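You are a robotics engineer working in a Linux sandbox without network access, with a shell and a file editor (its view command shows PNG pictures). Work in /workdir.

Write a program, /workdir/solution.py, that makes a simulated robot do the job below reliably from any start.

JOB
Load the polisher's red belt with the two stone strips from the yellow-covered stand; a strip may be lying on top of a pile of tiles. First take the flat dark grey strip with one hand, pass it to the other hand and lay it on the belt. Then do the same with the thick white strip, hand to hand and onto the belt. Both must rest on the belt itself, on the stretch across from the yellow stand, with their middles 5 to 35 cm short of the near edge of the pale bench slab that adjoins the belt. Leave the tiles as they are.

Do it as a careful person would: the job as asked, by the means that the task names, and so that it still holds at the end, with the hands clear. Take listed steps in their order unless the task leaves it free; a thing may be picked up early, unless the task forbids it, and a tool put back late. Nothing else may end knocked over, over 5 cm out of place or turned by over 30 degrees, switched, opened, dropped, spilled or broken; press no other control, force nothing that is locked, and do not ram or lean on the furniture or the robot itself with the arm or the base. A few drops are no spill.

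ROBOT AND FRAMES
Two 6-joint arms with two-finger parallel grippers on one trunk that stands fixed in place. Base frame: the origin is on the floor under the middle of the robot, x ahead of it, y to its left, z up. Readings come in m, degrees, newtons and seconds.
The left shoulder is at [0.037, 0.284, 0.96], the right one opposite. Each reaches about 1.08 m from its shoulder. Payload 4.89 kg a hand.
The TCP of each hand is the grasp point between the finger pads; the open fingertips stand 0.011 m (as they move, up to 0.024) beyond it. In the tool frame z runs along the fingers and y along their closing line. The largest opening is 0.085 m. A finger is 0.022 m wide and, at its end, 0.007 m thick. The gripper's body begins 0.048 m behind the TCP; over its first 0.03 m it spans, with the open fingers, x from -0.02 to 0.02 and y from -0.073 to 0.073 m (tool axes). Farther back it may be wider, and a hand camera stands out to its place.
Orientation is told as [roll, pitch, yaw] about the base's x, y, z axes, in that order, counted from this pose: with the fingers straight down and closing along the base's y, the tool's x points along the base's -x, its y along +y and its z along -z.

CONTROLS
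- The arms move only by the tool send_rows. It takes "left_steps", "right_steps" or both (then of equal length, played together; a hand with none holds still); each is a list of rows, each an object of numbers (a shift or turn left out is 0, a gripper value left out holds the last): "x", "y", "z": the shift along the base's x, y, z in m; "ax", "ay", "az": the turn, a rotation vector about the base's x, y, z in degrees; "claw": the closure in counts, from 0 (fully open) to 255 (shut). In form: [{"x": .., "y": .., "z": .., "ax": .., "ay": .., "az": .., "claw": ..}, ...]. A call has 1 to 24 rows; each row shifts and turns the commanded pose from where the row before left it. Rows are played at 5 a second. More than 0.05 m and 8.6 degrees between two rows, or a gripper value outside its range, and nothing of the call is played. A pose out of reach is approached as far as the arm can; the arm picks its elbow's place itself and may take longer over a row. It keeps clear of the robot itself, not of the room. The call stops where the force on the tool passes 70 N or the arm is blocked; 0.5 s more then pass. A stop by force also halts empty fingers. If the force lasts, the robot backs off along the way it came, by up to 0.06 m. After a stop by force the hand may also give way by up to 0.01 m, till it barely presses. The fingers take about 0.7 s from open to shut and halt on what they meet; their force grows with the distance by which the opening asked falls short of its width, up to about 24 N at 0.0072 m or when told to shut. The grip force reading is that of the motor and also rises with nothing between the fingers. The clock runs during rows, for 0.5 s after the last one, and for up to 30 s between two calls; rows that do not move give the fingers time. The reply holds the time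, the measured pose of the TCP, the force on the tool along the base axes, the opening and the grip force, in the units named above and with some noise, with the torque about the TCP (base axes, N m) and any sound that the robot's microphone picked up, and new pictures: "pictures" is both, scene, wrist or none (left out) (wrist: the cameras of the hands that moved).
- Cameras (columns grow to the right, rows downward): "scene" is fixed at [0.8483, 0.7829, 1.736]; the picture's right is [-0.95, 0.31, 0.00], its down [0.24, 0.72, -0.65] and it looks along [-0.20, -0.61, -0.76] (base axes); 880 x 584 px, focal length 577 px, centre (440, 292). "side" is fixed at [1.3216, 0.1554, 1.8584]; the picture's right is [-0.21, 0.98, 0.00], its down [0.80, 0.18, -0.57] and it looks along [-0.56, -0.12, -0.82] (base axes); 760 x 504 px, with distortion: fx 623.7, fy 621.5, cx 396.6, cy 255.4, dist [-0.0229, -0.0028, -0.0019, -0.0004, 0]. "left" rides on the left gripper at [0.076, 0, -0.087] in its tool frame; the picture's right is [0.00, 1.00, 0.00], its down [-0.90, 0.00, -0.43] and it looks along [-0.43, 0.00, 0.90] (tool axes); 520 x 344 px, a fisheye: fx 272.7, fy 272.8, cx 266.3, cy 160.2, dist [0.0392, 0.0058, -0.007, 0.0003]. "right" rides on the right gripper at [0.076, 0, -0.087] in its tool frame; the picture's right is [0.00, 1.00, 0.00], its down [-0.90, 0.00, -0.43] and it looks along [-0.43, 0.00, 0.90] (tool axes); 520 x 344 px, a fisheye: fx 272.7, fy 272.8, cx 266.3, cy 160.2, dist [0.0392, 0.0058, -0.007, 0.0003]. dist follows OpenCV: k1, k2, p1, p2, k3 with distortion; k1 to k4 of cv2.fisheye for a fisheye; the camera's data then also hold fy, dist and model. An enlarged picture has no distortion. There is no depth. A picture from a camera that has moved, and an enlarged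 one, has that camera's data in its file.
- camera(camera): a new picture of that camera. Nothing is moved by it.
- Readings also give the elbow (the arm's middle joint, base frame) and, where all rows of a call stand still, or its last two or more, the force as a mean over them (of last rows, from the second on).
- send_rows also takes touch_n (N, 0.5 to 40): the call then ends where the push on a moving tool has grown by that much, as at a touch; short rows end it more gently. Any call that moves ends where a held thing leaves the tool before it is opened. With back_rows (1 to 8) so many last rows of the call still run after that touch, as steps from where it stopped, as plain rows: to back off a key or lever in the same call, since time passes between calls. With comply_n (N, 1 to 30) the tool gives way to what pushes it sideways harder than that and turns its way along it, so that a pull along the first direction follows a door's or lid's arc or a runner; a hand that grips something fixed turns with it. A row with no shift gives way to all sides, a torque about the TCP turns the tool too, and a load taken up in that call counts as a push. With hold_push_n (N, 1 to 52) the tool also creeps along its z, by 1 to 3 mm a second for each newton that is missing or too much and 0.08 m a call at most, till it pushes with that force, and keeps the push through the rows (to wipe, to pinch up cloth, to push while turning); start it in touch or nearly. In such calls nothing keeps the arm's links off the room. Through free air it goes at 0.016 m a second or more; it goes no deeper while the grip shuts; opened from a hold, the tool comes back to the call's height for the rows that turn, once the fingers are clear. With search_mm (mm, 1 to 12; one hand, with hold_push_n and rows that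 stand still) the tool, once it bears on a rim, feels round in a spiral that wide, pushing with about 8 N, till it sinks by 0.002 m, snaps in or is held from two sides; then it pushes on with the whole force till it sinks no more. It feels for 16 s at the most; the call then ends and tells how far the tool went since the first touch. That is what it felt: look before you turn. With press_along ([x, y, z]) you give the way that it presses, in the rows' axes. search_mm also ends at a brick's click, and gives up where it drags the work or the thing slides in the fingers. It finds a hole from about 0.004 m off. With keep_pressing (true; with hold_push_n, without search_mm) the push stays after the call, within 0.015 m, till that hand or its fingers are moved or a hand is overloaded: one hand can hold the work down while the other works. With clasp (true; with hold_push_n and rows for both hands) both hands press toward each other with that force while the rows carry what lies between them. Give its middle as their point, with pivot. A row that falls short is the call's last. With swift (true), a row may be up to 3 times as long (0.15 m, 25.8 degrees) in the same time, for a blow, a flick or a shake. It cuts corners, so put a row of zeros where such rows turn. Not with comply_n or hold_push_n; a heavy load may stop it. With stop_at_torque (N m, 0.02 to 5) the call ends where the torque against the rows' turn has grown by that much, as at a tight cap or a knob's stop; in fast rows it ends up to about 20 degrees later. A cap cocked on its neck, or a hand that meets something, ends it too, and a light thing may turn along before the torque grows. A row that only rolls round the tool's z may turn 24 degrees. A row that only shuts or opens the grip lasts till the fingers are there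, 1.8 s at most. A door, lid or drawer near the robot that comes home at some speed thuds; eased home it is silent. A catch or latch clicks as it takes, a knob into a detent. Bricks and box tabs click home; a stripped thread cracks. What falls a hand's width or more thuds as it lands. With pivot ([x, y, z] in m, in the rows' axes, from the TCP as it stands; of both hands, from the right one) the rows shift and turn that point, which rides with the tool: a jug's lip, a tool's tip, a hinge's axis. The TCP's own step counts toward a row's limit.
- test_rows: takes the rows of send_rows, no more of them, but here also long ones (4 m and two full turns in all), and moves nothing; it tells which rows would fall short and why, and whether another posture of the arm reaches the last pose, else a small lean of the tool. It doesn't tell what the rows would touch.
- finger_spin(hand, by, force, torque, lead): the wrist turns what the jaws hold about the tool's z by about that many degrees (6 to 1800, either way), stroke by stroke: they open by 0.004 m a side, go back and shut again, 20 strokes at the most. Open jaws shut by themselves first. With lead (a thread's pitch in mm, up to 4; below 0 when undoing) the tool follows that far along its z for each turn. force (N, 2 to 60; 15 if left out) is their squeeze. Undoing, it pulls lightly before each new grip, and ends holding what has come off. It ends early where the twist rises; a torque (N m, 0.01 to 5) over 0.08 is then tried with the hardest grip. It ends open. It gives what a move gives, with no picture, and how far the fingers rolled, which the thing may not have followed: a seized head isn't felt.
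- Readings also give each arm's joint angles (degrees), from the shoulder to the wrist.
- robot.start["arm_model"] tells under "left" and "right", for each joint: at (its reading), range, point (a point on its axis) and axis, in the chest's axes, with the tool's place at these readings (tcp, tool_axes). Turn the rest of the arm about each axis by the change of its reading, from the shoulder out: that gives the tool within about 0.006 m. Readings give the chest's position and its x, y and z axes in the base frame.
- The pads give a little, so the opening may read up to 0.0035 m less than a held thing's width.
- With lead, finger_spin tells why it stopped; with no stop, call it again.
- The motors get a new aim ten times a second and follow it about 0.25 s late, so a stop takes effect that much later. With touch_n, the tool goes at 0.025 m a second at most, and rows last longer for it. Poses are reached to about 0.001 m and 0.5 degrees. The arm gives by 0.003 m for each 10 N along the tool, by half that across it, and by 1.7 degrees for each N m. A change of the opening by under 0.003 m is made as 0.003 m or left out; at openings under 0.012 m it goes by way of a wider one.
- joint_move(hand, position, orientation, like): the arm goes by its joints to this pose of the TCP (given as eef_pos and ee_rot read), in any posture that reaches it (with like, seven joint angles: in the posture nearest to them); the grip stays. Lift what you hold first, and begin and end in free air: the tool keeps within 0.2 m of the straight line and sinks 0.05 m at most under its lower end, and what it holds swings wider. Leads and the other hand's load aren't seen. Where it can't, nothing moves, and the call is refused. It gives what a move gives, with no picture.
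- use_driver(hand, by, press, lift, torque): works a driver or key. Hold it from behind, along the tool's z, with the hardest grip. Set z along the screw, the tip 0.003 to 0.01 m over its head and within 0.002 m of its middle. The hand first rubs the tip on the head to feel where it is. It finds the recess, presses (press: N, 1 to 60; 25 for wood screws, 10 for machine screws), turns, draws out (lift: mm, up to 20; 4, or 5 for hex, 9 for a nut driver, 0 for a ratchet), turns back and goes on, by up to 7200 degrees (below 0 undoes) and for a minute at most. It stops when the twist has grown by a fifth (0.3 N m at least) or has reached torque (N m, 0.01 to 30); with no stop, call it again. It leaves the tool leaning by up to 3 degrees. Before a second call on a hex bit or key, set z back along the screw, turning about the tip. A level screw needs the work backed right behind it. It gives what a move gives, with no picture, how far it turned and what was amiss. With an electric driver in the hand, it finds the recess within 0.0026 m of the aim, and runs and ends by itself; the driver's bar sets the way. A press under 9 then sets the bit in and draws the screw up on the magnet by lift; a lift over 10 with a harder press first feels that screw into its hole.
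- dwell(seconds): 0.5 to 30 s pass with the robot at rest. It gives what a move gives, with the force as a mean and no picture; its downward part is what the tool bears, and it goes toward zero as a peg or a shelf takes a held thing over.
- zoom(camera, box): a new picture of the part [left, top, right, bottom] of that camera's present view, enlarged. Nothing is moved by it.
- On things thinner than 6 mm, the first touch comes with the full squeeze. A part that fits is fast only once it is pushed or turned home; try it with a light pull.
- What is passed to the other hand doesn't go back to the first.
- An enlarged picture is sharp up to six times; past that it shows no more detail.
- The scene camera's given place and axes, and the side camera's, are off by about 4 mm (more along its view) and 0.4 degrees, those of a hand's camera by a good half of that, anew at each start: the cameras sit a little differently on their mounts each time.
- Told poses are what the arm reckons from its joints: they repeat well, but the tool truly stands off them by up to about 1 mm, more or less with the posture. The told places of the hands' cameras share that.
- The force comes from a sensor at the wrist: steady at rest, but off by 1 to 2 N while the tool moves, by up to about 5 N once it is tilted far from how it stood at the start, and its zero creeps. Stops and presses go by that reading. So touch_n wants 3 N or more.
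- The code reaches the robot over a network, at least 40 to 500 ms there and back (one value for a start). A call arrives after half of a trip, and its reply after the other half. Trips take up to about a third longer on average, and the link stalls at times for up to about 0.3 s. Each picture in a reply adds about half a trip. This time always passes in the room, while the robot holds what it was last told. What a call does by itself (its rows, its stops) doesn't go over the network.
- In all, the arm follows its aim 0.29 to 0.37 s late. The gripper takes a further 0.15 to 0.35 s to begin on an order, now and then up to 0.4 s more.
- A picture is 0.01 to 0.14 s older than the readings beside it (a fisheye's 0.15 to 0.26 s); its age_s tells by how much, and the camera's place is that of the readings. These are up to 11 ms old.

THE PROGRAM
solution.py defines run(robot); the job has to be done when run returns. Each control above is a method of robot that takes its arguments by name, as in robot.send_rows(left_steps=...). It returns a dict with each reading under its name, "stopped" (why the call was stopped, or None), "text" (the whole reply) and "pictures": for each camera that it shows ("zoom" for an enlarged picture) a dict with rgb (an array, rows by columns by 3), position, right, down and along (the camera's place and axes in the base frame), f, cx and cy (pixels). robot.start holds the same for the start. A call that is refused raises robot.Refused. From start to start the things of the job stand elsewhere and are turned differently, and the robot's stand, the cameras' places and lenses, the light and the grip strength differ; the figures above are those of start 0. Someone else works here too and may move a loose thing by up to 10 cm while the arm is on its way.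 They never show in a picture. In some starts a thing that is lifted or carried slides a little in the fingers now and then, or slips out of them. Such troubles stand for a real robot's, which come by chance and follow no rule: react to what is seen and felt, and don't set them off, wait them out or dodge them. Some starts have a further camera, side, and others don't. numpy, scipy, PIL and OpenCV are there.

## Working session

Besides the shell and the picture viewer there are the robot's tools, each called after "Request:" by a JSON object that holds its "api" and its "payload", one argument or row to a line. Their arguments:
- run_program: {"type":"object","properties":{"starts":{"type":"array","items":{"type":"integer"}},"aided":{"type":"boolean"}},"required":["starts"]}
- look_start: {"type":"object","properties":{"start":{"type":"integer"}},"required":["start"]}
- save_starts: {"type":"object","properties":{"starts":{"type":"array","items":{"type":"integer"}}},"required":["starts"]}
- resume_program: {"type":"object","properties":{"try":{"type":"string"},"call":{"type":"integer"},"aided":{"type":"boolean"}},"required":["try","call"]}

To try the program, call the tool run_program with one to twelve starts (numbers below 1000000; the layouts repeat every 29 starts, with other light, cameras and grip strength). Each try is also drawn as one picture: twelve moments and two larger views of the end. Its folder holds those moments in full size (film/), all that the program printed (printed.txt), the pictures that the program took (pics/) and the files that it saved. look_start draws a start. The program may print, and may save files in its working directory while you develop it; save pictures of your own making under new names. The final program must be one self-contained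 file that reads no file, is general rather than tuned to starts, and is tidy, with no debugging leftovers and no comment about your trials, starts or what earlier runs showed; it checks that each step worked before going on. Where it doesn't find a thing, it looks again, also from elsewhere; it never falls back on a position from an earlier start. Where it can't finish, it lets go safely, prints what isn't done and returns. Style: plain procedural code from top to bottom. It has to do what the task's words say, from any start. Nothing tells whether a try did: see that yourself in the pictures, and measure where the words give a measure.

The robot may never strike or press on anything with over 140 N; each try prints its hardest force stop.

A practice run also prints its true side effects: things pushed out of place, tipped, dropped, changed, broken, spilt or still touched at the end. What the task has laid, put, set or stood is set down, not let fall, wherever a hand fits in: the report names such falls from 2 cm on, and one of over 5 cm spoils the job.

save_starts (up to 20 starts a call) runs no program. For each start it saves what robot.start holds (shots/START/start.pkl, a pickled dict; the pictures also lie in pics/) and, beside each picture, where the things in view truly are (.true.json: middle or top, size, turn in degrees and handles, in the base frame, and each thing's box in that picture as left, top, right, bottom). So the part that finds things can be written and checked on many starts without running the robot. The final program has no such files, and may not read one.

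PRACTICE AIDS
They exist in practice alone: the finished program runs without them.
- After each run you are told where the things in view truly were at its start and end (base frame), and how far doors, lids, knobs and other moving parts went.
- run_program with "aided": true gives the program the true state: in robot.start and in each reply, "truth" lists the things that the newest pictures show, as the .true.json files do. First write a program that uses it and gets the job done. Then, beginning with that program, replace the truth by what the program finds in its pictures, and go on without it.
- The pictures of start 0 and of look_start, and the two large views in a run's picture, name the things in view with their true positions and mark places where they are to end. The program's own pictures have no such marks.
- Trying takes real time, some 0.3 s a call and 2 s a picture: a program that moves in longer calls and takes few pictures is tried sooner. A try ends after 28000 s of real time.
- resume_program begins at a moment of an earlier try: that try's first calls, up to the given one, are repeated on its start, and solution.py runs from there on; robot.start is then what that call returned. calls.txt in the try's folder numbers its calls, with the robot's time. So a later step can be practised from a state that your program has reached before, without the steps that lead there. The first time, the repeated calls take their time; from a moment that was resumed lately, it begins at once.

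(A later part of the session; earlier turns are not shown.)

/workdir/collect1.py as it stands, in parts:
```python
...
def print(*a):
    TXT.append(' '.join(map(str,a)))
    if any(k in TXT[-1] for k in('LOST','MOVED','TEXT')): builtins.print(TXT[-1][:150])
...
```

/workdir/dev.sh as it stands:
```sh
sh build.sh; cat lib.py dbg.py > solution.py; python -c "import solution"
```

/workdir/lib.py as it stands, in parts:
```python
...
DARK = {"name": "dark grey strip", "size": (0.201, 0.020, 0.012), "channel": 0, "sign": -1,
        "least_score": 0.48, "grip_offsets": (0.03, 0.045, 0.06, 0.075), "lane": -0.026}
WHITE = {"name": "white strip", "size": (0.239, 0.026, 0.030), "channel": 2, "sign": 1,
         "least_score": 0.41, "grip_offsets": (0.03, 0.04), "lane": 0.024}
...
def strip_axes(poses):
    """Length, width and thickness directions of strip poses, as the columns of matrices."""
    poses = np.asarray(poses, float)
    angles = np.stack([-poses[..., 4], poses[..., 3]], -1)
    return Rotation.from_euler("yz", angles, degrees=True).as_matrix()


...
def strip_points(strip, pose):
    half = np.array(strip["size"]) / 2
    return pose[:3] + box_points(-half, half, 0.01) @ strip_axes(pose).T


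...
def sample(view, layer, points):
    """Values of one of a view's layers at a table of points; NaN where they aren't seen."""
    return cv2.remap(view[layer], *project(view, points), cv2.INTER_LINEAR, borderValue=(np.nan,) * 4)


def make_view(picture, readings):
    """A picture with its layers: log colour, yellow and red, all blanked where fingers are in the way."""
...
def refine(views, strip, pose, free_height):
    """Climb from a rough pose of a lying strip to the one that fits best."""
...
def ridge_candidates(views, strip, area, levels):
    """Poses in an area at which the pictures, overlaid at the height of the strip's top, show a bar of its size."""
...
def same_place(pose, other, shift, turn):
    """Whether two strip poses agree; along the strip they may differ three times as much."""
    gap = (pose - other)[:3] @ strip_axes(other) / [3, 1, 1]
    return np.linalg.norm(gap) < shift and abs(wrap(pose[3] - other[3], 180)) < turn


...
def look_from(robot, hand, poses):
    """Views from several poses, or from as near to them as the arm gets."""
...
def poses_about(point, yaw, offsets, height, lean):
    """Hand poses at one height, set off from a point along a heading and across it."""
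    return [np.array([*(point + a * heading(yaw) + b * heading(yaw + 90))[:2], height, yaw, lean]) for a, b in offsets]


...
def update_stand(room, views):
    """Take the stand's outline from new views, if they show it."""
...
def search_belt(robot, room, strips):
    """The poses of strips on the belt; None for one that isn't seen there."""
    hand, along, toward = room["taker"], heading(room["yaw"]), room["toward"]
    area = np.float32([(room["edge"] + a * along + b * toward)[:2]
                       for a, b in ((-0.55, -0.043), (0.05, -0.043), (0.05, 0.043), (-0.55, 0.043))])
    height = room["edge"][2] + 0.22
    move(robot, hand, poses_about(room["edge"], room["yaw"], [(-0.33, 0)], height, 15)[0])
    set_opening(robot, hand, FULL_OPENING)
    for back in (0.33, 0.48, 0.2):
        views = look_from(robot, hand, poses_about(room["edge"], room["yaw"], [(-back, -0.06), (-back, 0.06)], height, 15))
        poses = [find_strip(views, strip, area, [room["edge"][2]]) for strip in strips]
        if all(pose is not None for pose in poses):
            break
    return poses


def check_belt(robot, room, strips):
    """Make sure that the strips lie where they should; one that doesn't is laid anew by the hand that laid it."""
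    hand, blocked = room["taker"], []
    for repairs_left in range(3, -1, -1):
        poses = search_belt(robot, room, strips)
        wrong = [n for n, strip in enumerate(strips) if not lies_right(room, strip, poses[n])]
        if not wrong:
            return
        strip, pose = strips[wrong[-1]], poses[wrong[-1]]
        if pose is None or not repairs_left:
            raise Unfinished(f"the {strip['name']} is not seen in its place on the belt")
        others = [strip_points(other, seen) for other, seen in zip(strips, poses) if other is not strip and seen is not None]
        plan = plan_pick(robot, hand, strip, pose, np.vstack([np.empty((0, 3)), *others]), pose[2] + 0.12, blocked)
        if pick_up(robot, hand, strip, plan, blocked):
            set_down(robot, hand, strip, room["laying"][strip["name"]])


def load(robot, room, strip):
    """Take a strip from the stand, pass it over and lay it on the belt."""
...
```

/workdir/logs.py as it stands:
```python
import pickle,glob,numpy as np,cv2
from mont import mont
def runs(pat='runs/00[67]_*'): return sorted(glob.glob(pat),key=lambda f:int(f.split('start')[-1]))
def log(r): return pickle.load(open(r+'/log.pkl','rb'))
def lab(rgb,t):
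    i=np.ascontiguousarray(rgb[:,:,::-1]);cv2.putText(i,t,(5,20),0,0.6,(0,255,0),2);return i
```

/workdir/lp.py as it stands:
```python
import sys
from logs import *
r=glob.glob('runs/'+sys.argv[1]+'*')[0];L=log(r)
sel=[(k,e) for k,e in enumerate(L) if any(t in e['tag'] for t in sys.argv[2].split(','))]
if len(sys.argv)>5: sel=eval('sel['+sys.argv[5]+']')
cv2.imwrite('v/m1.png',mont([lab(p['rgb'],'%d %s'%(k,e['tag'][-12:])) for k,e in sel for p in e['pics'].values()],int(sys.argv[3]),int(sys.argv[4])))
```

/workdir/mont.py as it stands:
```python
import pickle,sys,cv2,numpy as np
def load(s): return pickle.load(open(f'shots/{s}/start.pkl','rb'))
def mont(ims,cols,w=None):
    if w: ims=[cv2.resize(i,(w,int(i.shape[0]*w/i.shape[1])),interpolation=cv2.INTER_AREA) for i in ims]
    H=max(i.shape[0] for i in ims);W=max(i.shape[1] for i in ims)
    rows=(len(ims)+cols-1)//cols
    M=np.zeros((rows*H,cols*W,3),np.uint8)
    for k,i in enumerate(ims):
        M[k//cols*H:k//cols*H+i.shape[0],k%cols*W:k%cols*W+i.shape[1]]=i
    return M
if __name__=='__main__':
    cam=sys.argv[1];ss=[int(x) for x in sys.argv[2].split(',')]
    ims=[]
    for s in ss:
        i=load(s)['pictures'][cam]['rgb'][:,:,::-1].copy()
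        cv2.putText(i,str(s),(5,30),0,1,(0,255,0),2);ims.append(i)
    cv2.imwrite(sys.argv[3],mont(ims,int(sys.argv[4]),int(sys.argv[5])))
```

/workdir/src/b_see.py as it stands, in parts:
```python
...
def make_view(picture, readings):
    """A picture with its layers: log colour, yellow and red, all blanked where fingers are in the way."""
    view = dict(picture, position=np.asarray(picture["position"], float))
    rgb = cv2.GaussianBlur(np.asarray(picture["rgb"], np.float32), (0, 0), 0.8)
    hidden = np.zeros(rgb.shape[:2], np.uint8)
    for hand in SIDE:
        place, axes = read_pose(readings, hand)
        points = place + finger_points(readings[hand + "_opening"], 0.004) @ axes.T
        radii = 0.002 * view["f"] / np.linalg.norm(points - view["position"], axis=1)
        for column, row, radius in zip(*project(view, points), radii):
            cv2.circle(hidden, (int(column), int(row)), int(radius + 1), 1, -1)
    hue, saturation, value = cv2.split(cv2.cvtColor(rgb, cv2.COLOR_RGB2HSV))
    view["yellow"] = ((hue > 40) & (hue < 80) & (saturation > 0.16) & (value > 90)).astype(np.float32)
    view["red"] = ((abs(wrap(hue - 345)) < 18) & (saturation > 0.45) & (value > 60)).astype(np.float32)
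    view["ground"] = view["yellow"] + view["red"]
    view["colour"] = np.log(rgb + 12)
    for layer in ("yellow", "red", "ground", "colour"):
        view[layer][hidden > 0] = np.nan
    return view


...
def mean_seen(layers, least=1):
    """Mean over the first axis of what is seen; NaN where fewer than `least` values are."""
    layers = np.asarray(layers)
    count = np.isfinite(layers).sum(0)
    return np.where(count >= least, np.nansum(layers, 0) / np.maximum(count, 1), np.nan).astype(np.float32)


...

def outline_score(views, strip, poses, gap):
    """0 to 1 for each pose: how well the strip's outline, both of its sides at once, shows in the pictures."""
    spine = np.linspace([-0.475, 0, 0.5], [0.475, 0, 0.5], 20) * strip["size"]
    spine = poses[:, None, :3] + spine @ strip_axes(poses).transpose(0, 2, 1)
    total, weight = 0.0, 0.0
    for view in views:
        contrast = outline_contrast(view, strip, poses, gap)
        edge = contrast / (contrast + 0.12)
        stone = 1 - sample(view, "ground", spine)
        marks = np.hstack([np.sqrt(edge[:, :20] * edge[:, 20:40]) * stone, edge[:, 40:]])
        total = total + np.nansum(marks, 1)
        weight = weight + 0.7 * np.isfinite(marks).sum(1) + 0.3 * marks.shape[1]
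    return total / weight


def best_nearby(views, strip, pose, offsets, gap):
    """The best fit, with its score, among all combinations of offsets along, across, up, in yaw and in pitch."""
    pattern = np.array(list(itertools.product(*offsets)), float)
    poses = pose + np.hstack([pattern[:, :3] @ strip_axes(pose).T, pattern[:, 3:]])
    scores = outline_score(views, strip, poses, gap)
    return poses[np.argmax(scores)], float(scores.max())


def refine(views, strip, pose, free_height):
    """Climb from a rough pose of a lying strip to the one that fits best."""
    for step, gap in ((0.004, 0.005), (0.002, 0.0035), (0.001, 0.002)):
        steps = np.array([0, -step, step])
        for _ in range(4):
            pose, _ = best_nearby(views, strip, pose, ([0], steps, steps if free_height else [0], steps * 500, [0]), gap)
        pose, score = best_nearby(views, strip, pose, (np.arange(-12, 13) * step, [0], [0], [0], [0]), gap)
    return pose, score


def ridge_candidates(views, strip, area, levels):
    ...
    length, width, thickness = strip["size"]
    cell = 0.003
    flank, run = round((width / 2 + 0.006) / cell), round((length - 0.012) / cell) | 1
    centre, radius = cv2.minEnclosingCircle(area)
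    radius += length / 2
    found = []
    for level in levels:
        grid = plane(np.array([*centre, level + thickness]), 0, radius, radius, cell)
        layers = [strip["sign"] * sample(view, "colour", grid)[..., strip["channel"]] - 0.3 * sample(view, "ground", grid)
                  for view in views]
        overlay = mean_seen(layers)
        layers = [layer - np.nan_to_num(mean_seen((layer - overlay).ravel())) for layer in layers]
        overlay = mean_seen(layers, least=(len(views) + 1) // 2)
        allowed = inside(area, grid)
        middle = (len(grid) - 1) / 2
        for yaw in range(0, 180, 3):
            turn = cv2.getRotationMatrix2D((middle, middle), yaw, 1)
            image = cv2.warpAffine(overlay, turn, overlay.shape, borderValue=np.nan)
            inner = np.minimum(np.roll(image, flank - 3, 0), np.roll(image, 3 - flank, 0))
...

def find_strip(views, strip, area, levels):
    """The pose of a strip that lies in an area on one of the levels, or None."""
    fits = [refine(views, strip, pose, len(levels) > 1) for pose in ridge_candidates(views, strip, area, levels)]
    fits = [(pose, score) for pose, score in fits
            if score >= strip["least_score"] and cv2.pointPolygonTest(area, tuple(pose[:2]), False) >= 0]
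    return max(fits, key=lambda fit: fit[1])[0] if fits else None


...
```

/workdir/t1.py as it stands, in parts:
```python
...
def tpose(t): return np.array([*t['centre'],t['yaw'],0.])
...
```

View /workdir/v/m1.png

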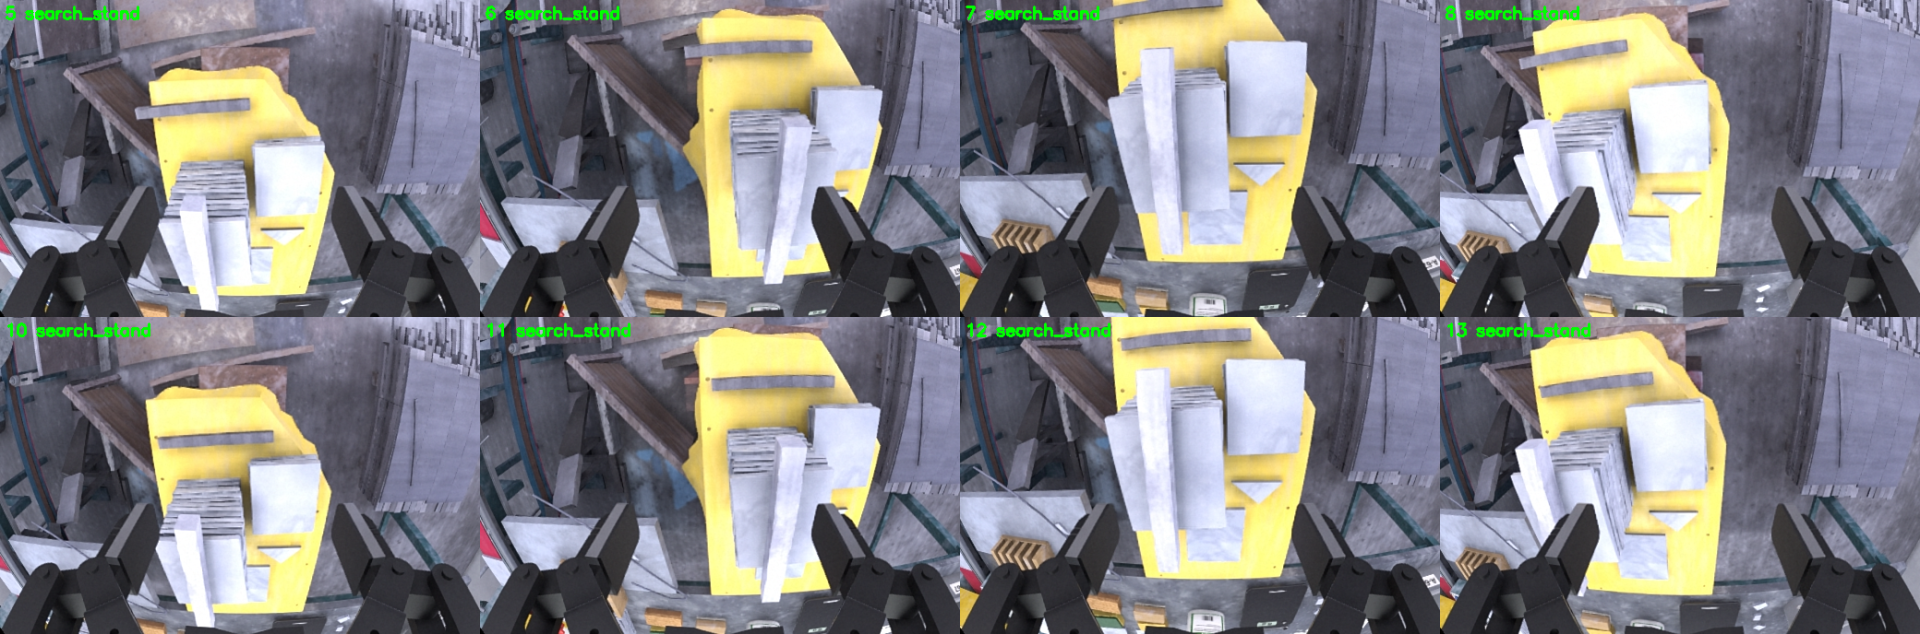

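```bash
cd /workdir; cat t1.py | head -30; cat t5.py t6.py
```

```text
from logs import *
import lib,time,cam
from lib import *
np.set_printoptions(precision=3,suppress=True,linewidth=200)
def tpose(t): return np.array([*t['centre'],t['yaw'],0.])
def err(p,t):
    d=(p[:3]-t[:3])@strip_axes(t)*1000
    return '%5.1f %5.1f %5.1f %5.1f'%(*d,wrap(p[3]-t[3],180))
if __name__=='__main__':
  for r in runs():
    s=int(r.split('start')[-1]);o,yaw=cam.frame(s);yaw=np.degrees(yaw);U=heading(yaw);V=heading(yaw+90);O=np.r_[o,0]
    area=np.float32([(O+u*U+v*V)[:2] for u,v in((0.62,0.29),(1.1,0.29),(1.1,0.64),(0.62,0.64))])
    L=log(r);S=[e for e in L if e['tag']=='survey']
    T={t['name']:t for e in S for t in e['truth']}
    t0=time.time();views=[make_view(e['pics']['left'],e['read']) for e in S];t1=time.time()
    for strip,n in((DARK,'broken stone strip'),(WHITE,'stone strip')):
        t2=time.time();C=ridge_candidates(views,strip,area,np.arange(0.785,1.03,0.008));t3=time.time()
        out=[refine(views,strip,p,True) for p in C]
        t=tpose(T[n]);print(r[-7:],n[:5],'%.1f %.1f'%(t3-t2,time.time()-t3),' | '.join('%.2f %s'%(sc,err(p,t)) for (p,sc) in sorted(out,key=lambda o:-o[1])[:1]), '|| others', ' '.join('%.2f'%sc for (p,sc) in out if not same_place(p,t,0.016,4)))
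from logs import *
from lib import *
from t1 import tpose,err
import time
np.set_printoptions(precision=3,suppress=True,linewidth=200)
ims=[]
for r in runs():
    L=log(r);i=[k for k,e in enumerate(L) if e['tag']=='survey2'][0]
    for part,(strip,n) in ((L[:i],(DARK,'broken stone strip')),(L[i:],(WHITE,'stone strip'))):
        out=[]
        for tag in ('hover','low'):
            e=[e for e in part if e['tag']==tag][-1]
            t=tpose([t for t in e['truth'] if t['name']==n][0])
            v=[make_view(e['pics']['left'],e['read'])]
            p,s=refine(v,strip,t+[0.003,0.003,0,1,0],(1,1,0,1,0))
            C=ridge_candidates(v,strip,t[:3],0.11,[t[2]-strip['size'][2]/2],8)
            o=[refine(v,strip,q,(1,1,0,1,0)) for _,q in C]
            o=[sc for q,sc in o if abs((q-t)[:3]@heading(t[3]+90))>0.006 or abs(wrap(q[3]-t[3],180))>3]
            out.append('%s %.2f oth %.2f'%(err(p,t),s,max(o+[0])))
            if r[-2:] in('t3','12','13') :
                im=np.ascontiguousarray(v[0]['rgb'][:,:,::-1]);half=np.array(strip['size'])/2
                P=p[:3]+np.array(list(itertools.product((-1,1),repeat=3)))*half@strip_axes(p).T
                for c,rw in zip(*project(v[0],P)): cv2.circle(im,(int(c),int(rw)),2,(0,255,0),-1)
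                ims.append(im)
        print(r[-7:],n[:5],' | '.join(out))
cv2.imwrite('v/m1.png',mont(ims,4,440))
from lib import *
import cam
from mont import mont
d=cam.load(16);views=[make_view(d['pictures'][c],d) for c in ('scene','left','right')]
c=np.array([0,0,0.83])
g=plane(c+[0.3,0.85,0],0,0.45,0.45,0.002)
ims=[np.nan_to_num(np.exp(sample(v,'colour',g))-12).clip(0,255).astype(np.uint8)[:,:,::-1] for v in views]
ims+=[np.nan_to_num(sample(v,'yellow',g)*255,nan=100).astype(np.uint8)[...,None].repeat(3,2) for v in views]
cv2.imwrite('v/m1.png',mont(ims,3,400))
print(cv2.cvtColor(views[0]['rgb'].astype(np.float32),cv2.COLOR_RGB2HSV)[330,700])
```

```bash
cd /workdir; cat > t9.py <<'E'
from logs import *
from lib import *
from t1 import tpose,err
import sys
N={'dark':(DARK,'broken stone strip'),'white':(WHITE,'stone strip')}
def tone(views,strip,p):
    spine=p[:3]+np.linspace([-0.45,0,0.5],[0.45,0,0.5],20)*strip['size']@strip_axes(p).T
    return np.nanmedian([sample(v,'colour',spine[None])[0].mean(-1)-np.nanpercentile(v['colour'].mean(-1),97) for v in views])
def groups(L,tag,n):
    g=[]
    for e in L:
        if e['tag'].endswith(tag):
            g.append(e)
            if len(g)==n: yield g;g=[]
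        else: g=[]
for r in runs(sys.argv[1])[int(sys.argv[2])::2]:
    L=log(r)
    for g in groups(L,'search_stand',4):
        views=[make_view(e['pics']['left'],e['read']) for e in g]
        T={t['name']:t for e in g for t in e['truth']}
        c=np.array([*T['stone strip']['centre'][:2],0.80]);room={'stand':c[None]};update_stand(room,views)
        area, table = cv2.convexHull(np.float32(room["stand"][:, :2]))[:, 0], room["stand"][0, 2]
        levels = table + np.arange(-0.016, 0.24, 0.008)
        for k,(strip,n) in N.items():
            fits=[refine(views,strip,p,True) for p in ridge_candidates(views,strip,area,levels)]
            fits=[f for f in fits if cv2.pointPolygonTest(area, tuple(f[0][:2]), False) >= 0]
            t=tpose(T[n]) if n in T else np.zeros(5)
            tr=[f for f in fits if same_place(f[0],t,0.016,4)];fa=sorted([f for f in fits if not same_place(f[0],t,0.016,4)],key=lambda f:-f[1])
            tr=sorted(tr,key=lambda f:-f[1])
            print(r[-7:],k,'T n%d'%len(tr),' '.join('%.2f/%.2f'%(s,tone(views,strip,p)) for p,s in tr[:1]),'F',' '.join('%.2f/%.2f'%(s,tone(views,strip,p)) for p,s in fa[:3]),flush=True)
E
(OMP_NUM_THREADS=1 python t9.py 'runs/010_*' 0 > /tmp/a0 2>&1 &  OMP_NUM_THREADS=1 python t9.py 'runs/010_*' 1 > /tmp/a1 2>&1; wait); cat /tmp/a0 /tmp/a1 | sort -k2,2 -s
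```

```text
start16 dark T n4 0.64/-0.46 F 0.51/-0.48 0.47/-0.47 0.40/-1.18
start16 dark T n0  F 0.35/-0.78 0.34/-0.93 0.34/-0.86
start40 dark T n4 0.65/-0.45 F 0.48/-0.45 0.33/-0.37 0.32/-0.41
start40 dark T n0  F 0.38/-1.02 0.36/-0.44 0.35/-0.43
start42 dark T n6 0.71/-0.51 F 0.37/-0.43 0.37/-0.44 0.33/-0.37
start42 dark T n0  F 0.38/-0.41 0.38/-0.42 0.38/-0.42
start44 dark T n4 0.68/-0.42 F 0.60/-0.42 0.37/-0.43 0.35/-0.39
start44 dark T n3 0.70/-0.45 F 0.62/-0.45 0.52/-0.46 0.48/-0.46
start44 dark T n0  F 0.39/-0.38 0.34/-0.92 0.34/-0.35
start47 dark T n4 0.62/-0.43 F 0.36/-0.42 0.36/-0.41 0.35/-0.37
start47 dark T n7 0.70/-0.47 F 0.37/-0.38 0.36/-0.40 0.36/-0.34
start47 dark T n0  F 0.36/-0.36 0.36/-0.36 0.36/-0.39
start50 dark T n4 0.65/-0.43 F 0.38/-1.07 0.33/-0.36 0.33/-0.36
start50 dark T n6 0.68/-0.46 F 0.49/-0.45 0.33/-0.37 0.33/-0.33
start50 dark T n0  F 0.35/-1.02 0.34/-0.40 0.34/-0.34
start19 dark T n3 0.67/-0.49 F 0.50/-0.49 0.49/-0.50 0.34/-0.40
start19 dark T n0  F 0.36/-0.41 0.36/-0.84 0.36/-0.41
start41 dark T n4 0.64/-0.45 F 0.50/-0.45 0.46/-0.46 0.34/-0.38
start41 dark T n0  F 0.37/-0.43 0.37/-0.40 0.36/-0.40
start43 dark T n4 0.66/-0.46 F 0.36/-0.39 0.36/-0.35 0.36/-1.15
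start43 dark T n0  F 0.37/-0.40 0.36/-0.99 0.36/-0.40
start46 dark T n5 0.64/-0.48 F 0.56/-0.48 0.42/-1.19 0.35/-0.36
start46 dark T n0  F 0.37/-0.39 0.37/-0.41 0.37/-0.39
start49 dark T n4 0.65/-0.43 F 0.35/-0.26 0.33/-0.41 0.32/-0.33
start49 dark T n0  F 0.39/-0.38 0.39/-0.40 0.36/-0.39
start51 dark T n3 0.67/-0.43 F 0.61/-0.43 0.61/-0.43 0.37/-0.41
start51 dark T n0  F 0.38/-0.41 0.37/-0.41 0.34/-0.37
start16 white T n2 0.53/-0.00 F 0.48/-0.46 0.42/-0.46 0.40/-0.48
start16 white T n6 0.52/-0.00 F 0.25/-0.05 0.25/-0.07 0.25/-0.09
start40 white T n5 0.51/-0.00 F 0.48/-0.48 0.46/-0.47 0.35/-0.47
start40 white T n6 0.51/0.01 F 0.33/-0.02 0.25/-0.12 0.25/-0.17
start42 white T n6 0.50/0.02 F 0.47/-0.52 0.35/-0.04 0.35/-0.53
start42 white T n4 0.50/0.02 F 0.37/-0.03 0.37/0.02 0.35/-0.06
start44 white T n4 0.48/0.01 F 0.48/-0.45 0.47/-0.44 0.41/-0.44
start44 white T n3 0.49/0.02 F 0.47/-0.47 0.47/-0.47 0.32/-0.44
start44 white T n3 0.50/0.02 F 0.34/-0.06 0.25/-0.08 0.25/-0.05
start47 white T n5 0.50/0.01 F 0.47/-0.46 0.43/-0.45 0.38/-0.45
start47 white T n6 0.50/0.02 F 0.43/-0.47 0.39/-0.46 0.35/-0.04
start47 white T n6 0.49/0.01 F 0.34/-0.04 0.26/-0.01 0.26/-0.08
start50 white T n3 0.48/0.01 F 0.47/-0.46 0.47/-0.46 0.47/-0.46
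start50 white T n6 0.48/0.02 F 0.49/-0.48 0.49/-0.48 0.39/-0.46
start50 white T n8 0.47/0.02 F 0.32/-0.03 0.25/-0.12
start19 white T n3 0.49/0.01 F 0.46/-0.51 0.41/-0.51 0.34/-0.03
start19 white T n7 0.50/0.01 F 0.34/-0.06 0.29/-0.13 0.26/-0.05
start41 white T n5 0.51/-0.00 F 0.47/-0.48 0.44/-0.47 0.34/-0.05
start41 white T n4 0.51/-0.00 F 0.39/0.01 0.34/-0.03 0.34/-0.04
start43 white T n4 0.49/0.03 F 0.44/-0.49 0.42/-0.46 0.37/-0.47
start43 white T n6 0.49/0.03 F 0.35/-0.08 0.27/-0.13 0.25/-0.09
start46 white T n2 0.49/-0.00 F 0.46/-0.47 0.38/-0.52 0.36/-0.47
start46 white T n6 0.49/-0.00 F 0.33/-0.05 0.26/-0.10 0.23/-0.35
start49 white T n5 0.51/0.01 F 0.40/-0.46 0.37/0.01 0.34/-0.03
start49 white T n6 0.50/0.01 F 0.35/-0.02 0.30/-0.12 0.28/-0.14
start51 white T n5 0.50/0.02 F 0.48/-0.46 0.42/-0.46 0.36/-0.03
start51 white T n4 0.48/0.02 F 0.35/-0.07 0.34/0.00 0.28/-0.09
```

```bash
cd /workdir; cat > t10.py <<'E'
from logs import *
from lib import *
from t1 import tpose,err
import sys
N={'dark':(DARK,'broken stone strip'),'white':(WHITE,'stone strip')}
def tone(views,strip,p):
    spine=p[:3]+np.linspace([-0.45,0,0.5],[0.45,0,0.5],20)*strip['size']@strip_axes(p).T
    return np.nanmedian([sample(v,'colour',spine[None])[0].mean(-1)-np.nanpercentile(v['colour'].mean(-1),97) for v in views])
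def groups(L,tag,n):
    g=[]
    for e in L:
        if e['tag'].endswith(tag):
            g.append(e)
            if len(g)==n: yield g;g=[]
        else: g=[]
for r in runs(sys.argv[1]):
    L=log(r);out=[]
    for g in groups(L,'search_belt',2):
        views=[make_view(e['pics']['right'],e['read']) for e in g]
        T={t['name']:t for e in g for t in e['truth']}
        for k,(strip,n) in N.items():
            if n in T and T[n]['centre'][2]<0.9: out.append('%s %.2f'%(k,tone(views,strip,tpose(T[n]))))
    print(r[-7:],out)
E
python t10.py 'runs/010_*';python t10.py 'runs/009_*'; python lp.py 010_start44 search_belt,hand_over 4 480
```

```text
start16 ['dark -0.21', 'dark -0.47', 'white 0.09']
start19 ['dark -0.20', 'dark -0.36', 'white 0.15']
start40 ['dark -0.18', 'dark -0.37', 'white 0.17']
start41 ['dark -0.18', 'dark -0.33', 'white 0.17']
start42 ['dark -0.21', 'dark -0.37', 'white 0.16']
start43 ['dark -0.20', 'dark -0.33', 'white 0.16']
start44 ['dark -0.21', 'dark -0.36', 'white 0.14']
start46 ['dark -0.22', 'dark -0.35', 'white 0.13']
start47 ['dark -0.20', 'dark -0.35', 'white 0.16']
start49 ['dark -0.19', 'dark -0.34', 'white 0.12']
start50 ['dark -0.22', 'dark -0.38', 'white 0.13']
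start51 ['dark -0.19', 'dark -0.32', 'white 0.16']
_start3 ['dark -0.18', 'dark -0.11', 'dark -0.35', 'white 0.17', 'dark -0.37', 'white 0.17', 'dark -0.37', 'white 0.17', 'dark -0.36', 'white 0.17']
_start4 ['dark -0.21', 'dark -0.37', 'white 0.16', 'dark -0.37', 'white 0.15', 'dark -0.37', 'white 0.15', 'dark -0.37', 'white 0.15']
start12 ['dark -0.20', 'dark -0.36', 'white 0.15', 'dark -0.36', 'white 0.15', 'dark -0.35', 'white 0.15', 'dark -0.36', 'white 0.15']
start13 ['dark -0.17', 'dark -0.31', 'white 0.12', 'dark -0.31', 'white 0.11', 'dark -0.31', 'white 0.11', 'dark -0.31', 'white 0.13']
start16 ['dark -0.20', 'dark -0.11', 'dark -0.22']
start19 ['dark -0.21', 'dark -0.35', 'white 0.15', 'dark -0.35', 'white 0.15', 'dark -0.36', 'white 0.15', 'dark -0.36', 'white 0.15']
```

View /workdir/v/m1.png

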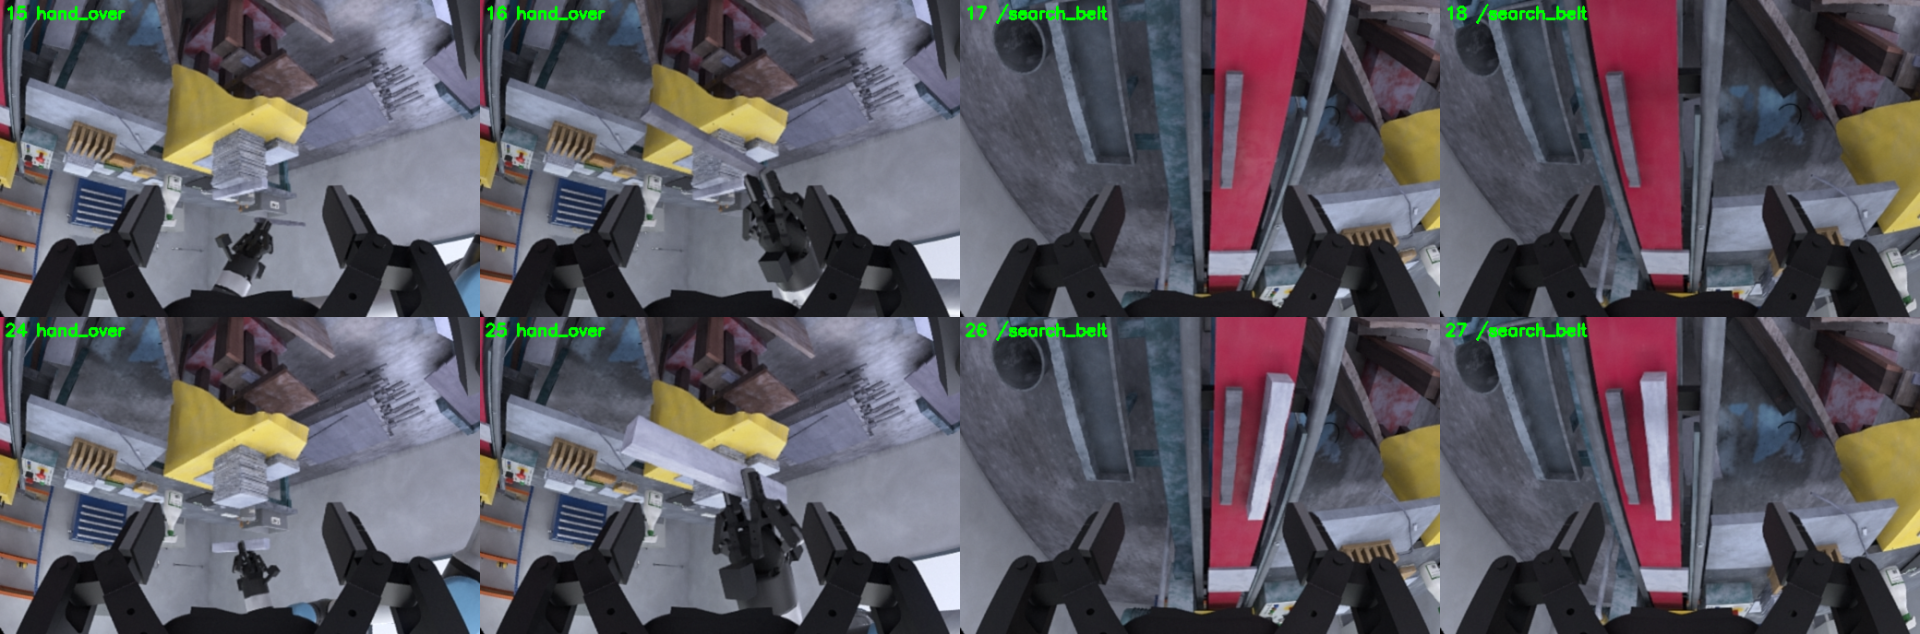

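```bash
cd /workdir; cat > t10.py <<'E'
from logs import *
from lib import *
from t1 import tpose,err
import sys,collections
N={'dark':(DARK,'broken stone strip'),'white':(WHITE,'stone strip')}
def tone(views,strip,p,q):
    spine=p[:3]+np.linspace([-0.45,0,0.5],[0.45,0,0.5],20)*strip['size']@strip_axes(p).T
    return np.nanmedian([sample(v,'colour',spine[None])[0].mean(-1)-np.nanpercentile(v['colour'].mean(-1),q) for v in views])
def groups(L,tag,n):
    g=[]
    for e in L:
        if e['tag'].endswith(tag):
            g.append(e)
            if len(g)==n: yield g;g=[]
        else: g=[]
R=collections.defaultdict(list)
for r in runs('runs/010_*')+runs('runs/009_*'):
    L=log(r)
    for tag,n_,cam in (('search_belt',2,'right'),('search_stand',4,'left')):
      for g in groups(L,tag,n_):
        views=[make_view(e['pics'][cam],e['read']) for e in g]
        T={t['name']:t for e in g for t in e['truth']}
        for k,(strip,n) in N.items():
            if n in T and (T[n]['centre'][1]<0)==(cam=='right'):
                for q in (97,99,99.5,99.9): R[tag,k,q].append(tone(views,strip,tpose(T[n]),q))
for k in sorted(R): print(k,np.round(np.percentile(R[k],[0,10,50,90,100]),2))
E
python t10.py
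```

```text
('search_belt', 'dark', 97) [-0.38 -0.37 -0.34 -0.19 -0.11]
('search_belt', 'dark', 99) [-0.52 -0.5  -0.47 -0.28 -0.23]
('search_belt', 'dark', 99.5) [-0.55 -0.54 -0.5  -0.33 -0.27]
('search_belt', 'dark', 99.9) [-0.58 -0.57 -0.52 -0.38 -0.33]
('search_belt', 'white', 97) [0.11 0.12 0.15 0.17 0.17]
('search_belt', 'white', 99) [0.01 0.01 0.01 0.02 0.03]
('search_belt', 'white', 99.5) [-0.02 -0.02 -0.01 -0.   -0.  ]
('search_belt', 'white', 99.9) [-0.05 -0.05 -0.04 -0.02 -0.02]
('search_stand', 'dark', 97) [nan nan nan nan nan]
('search_stand', 'dark', 99) [nan nan nan nan nan]
('search_stand', 'dark', 99.5) [nan nan nan nan nan]
('search_stand', 'dark', 99.9) [nan nan nan nan nan]
('search_stand', 'white', 97) [-0.    0.    0.02  0.03  0.03]
('search_stand', 'white', 99) [-0.03 -0.02 -0.    0.    0.  ]
('search_stand', 'white', 99.5) [-0.03 -0.03 -0.02 -0.01 -0.01]
('search_stand', 'white', 99.9) [-0.05 -0.04 -0.04 -0.02 -0.01]/workdir/t10.py:8: RuntimeWarning: All-NaN slice encountered
  return np.nanmedian([sample(v,'colour',spine[None])[0].mean(-1)-np.nanpercentile(v['colour'].mean(-1),q) for v in views])
```

```bash
cd /workdir; python - <<'E'
import re
def sub(f,a,b):
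    s=open(f).read(); assert s.count(a)==1,(f,a,s.count(a)); open(f,'w').write(s.replace(a,b))
sub('src/b_see.py','''def find_strip(views, strip, area, levels):
    """The pose of a strip that lies in an area on one of the levels, or None."""
    fits = [refine(views, strip, pose, len(levels) > 1) for pose in ridge_candidates(views, strip, area, levels)]
    fits = [(pose, score) for pose, score in fits
            if score >= strip["least_score"] and cv2.pointPolygonTest(area, tuple(pose[:2]), False) >= 0]
    return max(fits, key=lambda fit: fit[1])[0] if fits else None
''','''def has_its_tone(views, strip, pose):
    """Whether the top of a strip in this pose is as light as it should be: only white is near the pictures' peak."""
    tones = [sample(view, "colour", spine_points(strip, pose[None])).mean(-1) - view["peak"] for view in views]
    return strip["sign"] * (mean_seen(np.ravel(tones)) + 0.2) > 0


def find_strip(views, strip, area, levels):
    """The pose of a strip that lies in an area on one of the levels, or None."""
    fits = [refine(views, strip, pose, len(levels) > 1) for pose in ridge_candidates(views, strip, area, levels)]
    for pose, score in sorted(fits, key=lambda fit: -fit[1]):
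        in_area = cv2.pointPolygonTest(area, tuple(pose[:2]), False) >= 0
        if in_area and score >= strip["least_score"] and has_its_tone(views, strip, pose):
            return pose
    return None
''')
sub('src/b_see.py','''def outline_score(views, strip, poses, gap):
    """0 to 1 for each pose: how well the strip's outline, both of its sides at once, shows in the pictures."""
    spine = np.linspace([-0.475, 0, 0.5], [0.475, 0, 0.5], 20) * strip["size"]
    spine = poses[:, None, :3] + spine @ strip_axes(poses).transpose(0, 2, 1)
''','''def spine_points(strip, poses):
    """For each pose, 20 points along the middle of the strip's top."""
    spine = np.linspace([-0.475, 0, 0.5], [0.475, 0, 0.5], 20) * strip["size"]
    return poses[:, None, :3] + spine @ strip_axes(poses).transpose(0, 2, 1)


def outline_score(views, strip, poses, gap):
    """0 to 1 for each pose: how well the strip's outline, both of its sides at once, shows in the pictures."""
    spine = spine_points(strip, poses)
''')
sub('src/b_see.py','''    view["colour"] = np.log(rgb + 12)
''','''    view["colour"] = np.log(rgb + 12)
    view["peak"] = np.percentile(view["colour"].mean(-1), 99.9)
''')
sub('src/b_see.py','''        for _ in range(4):
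            pose, _ = best_nearby(views, strip, pose, ([0], steps, steps if free_height else [0], steps * 500, [0]), gap)
''','''        offsets = [0], steps, steps if free_height else [0], steps * 500, [0]
        for _ in range(4):
            pose, _ = best_nearby(views, strip, pose, offsets, gap)
''')
sub('src/b_see.py','''        layers = [strip["sign"] * sample(view, "colour", grid)[..., strip["channel"]] - 0.3 * sample(view, "ground", grid)
                  for view in views]
''','''        layers = [strip["sign"] * sample(view, "colour", grid)[..., strip["channel"]]
                  - 0.3 * sample(view, "ground", grid) for view in views]
''')
sub('src/f_job.py','''        views = look_from(robot, hand, poses_about(room["edge"], room["yaw"], [(-back, -0.06), (-back, 0.06)], height, 15))
''','''        offsets = [(-back, -0.06), (-back, 0.06)]
        views = look_from(robot, hand, poses_about(room["edge"], room["yaw"], offsets, height, 15))
''')
sub('src/f_job.py','''        others = [strip_points(other, seen) for other, seen in zip(strips, poses) if other is not strip and seen is not None]
''','''        others = [strip_points(other, seen) for other, seen in zip(strips, poses)
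                  if other is not strip and seen is not None]
''')
E
sh dev.sh; awk 'length>120{print FILENAME": "FNR": "length}' src/*.py; python - <<'E'
import json,glob,collections
S=collections.defaultdict(set)
for f in glob.glob('/workdir/shots/*/pics/*scene*.true.json')+glob.glob('/workdir/shots/*/*scene*.true.json'):
    d=json.load(open(f))
    for t in (d if isinstance(d,list) else d.get('things',d.get('truth'))):
        if 'strip' in t['name']: S[t['name']].add((tuple(t['size']),round(t['centre'][2],2)))
print(dict(S))
E
sed -i 's/^for r in runs(sys.argv\[1\])\[int/for r in runs(sys.argv[1])[int/' t9.py; cat > t11.py <<'E'
from logs import *
from lib import *
from t1 import tpose,err
import sys
N={'dark':(DARK,'broken stone strip'),'white':(WHITE,'stone strip')}
def groups(L,tag,n):
    g=[]
    for e in L:
        if e['tag'].endswith(tag):
            g.append(e)
            if len(g)==n: yield g;g=[]
        else: g=[]
for r in runs(sys.argv[1])[int(sys.argv[2])::2]:
    L=log(r);out=[]
    for g in groups(L,'search_stand',4):
        views=[make_view(e['pics']['left'],e['read']) for e in g]
        T={t['name']:t for e in g for t in e['truth']}
        c=np.array([*T['stone strip']['centre'][:2],0.80]);room={'stand':c[None]};update_stand(room,views)
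        area, table = cv2.convexHull(np.float32(room["stand"][:, :2]))[:, 0], room["stand"][0, 2]
        levels = table + np.arange(-0.016, 0.24, 0.008)
        for k,(strip,n) in N.items():
            p=find_strip(views,strip,area,levels)
            out.append(k[0]+':'+('-' if p is None else 'ok' if n in T and same_place(p,tpose(T[n]),0.012,3) else 'WRONG'))
    print(r[-7:],*out,flush=True)
E
(OMP_NUM_THREADS=1 python t11.py 'runs/010_*' 0 > /tmp/a0 2>&1 &  OMP_NUM_THREADS=1 python t11.py 'runs/010_*' 1 > /tmp/a1 2>&1; wait); cat /tmp/a0 /tmp/a1
```

```text
{'broken stone strip': {((0.201, 0.02, 0.012), 0.81)}, 'stone strip': {((0.239, 0.026, 0.03), 0.98)}}
start16 d:ok w:ok d:- w:ok
start40 d:ok w:ok d:- w:ok
start42 d:ok w:ok d:- w:ok
start44 d:ok w:ok d:ok w:ok d:- w:ok
start47 d:ok w:ok d:ok w:ok d:- w:ok
start50 d:ok w:ok d:ok w:ok d:- w:ok
start19 d:ok w:ok d:- w:ok
start41 d:ok w:ok d:- w:ok
start43 d:ok w:ok d:- w:ok
start46 d:ok w:ok d:- w:ok
start49 d:ok w:ok d:- w:ok
start51 d:ok w:ok d:- w:ok
```

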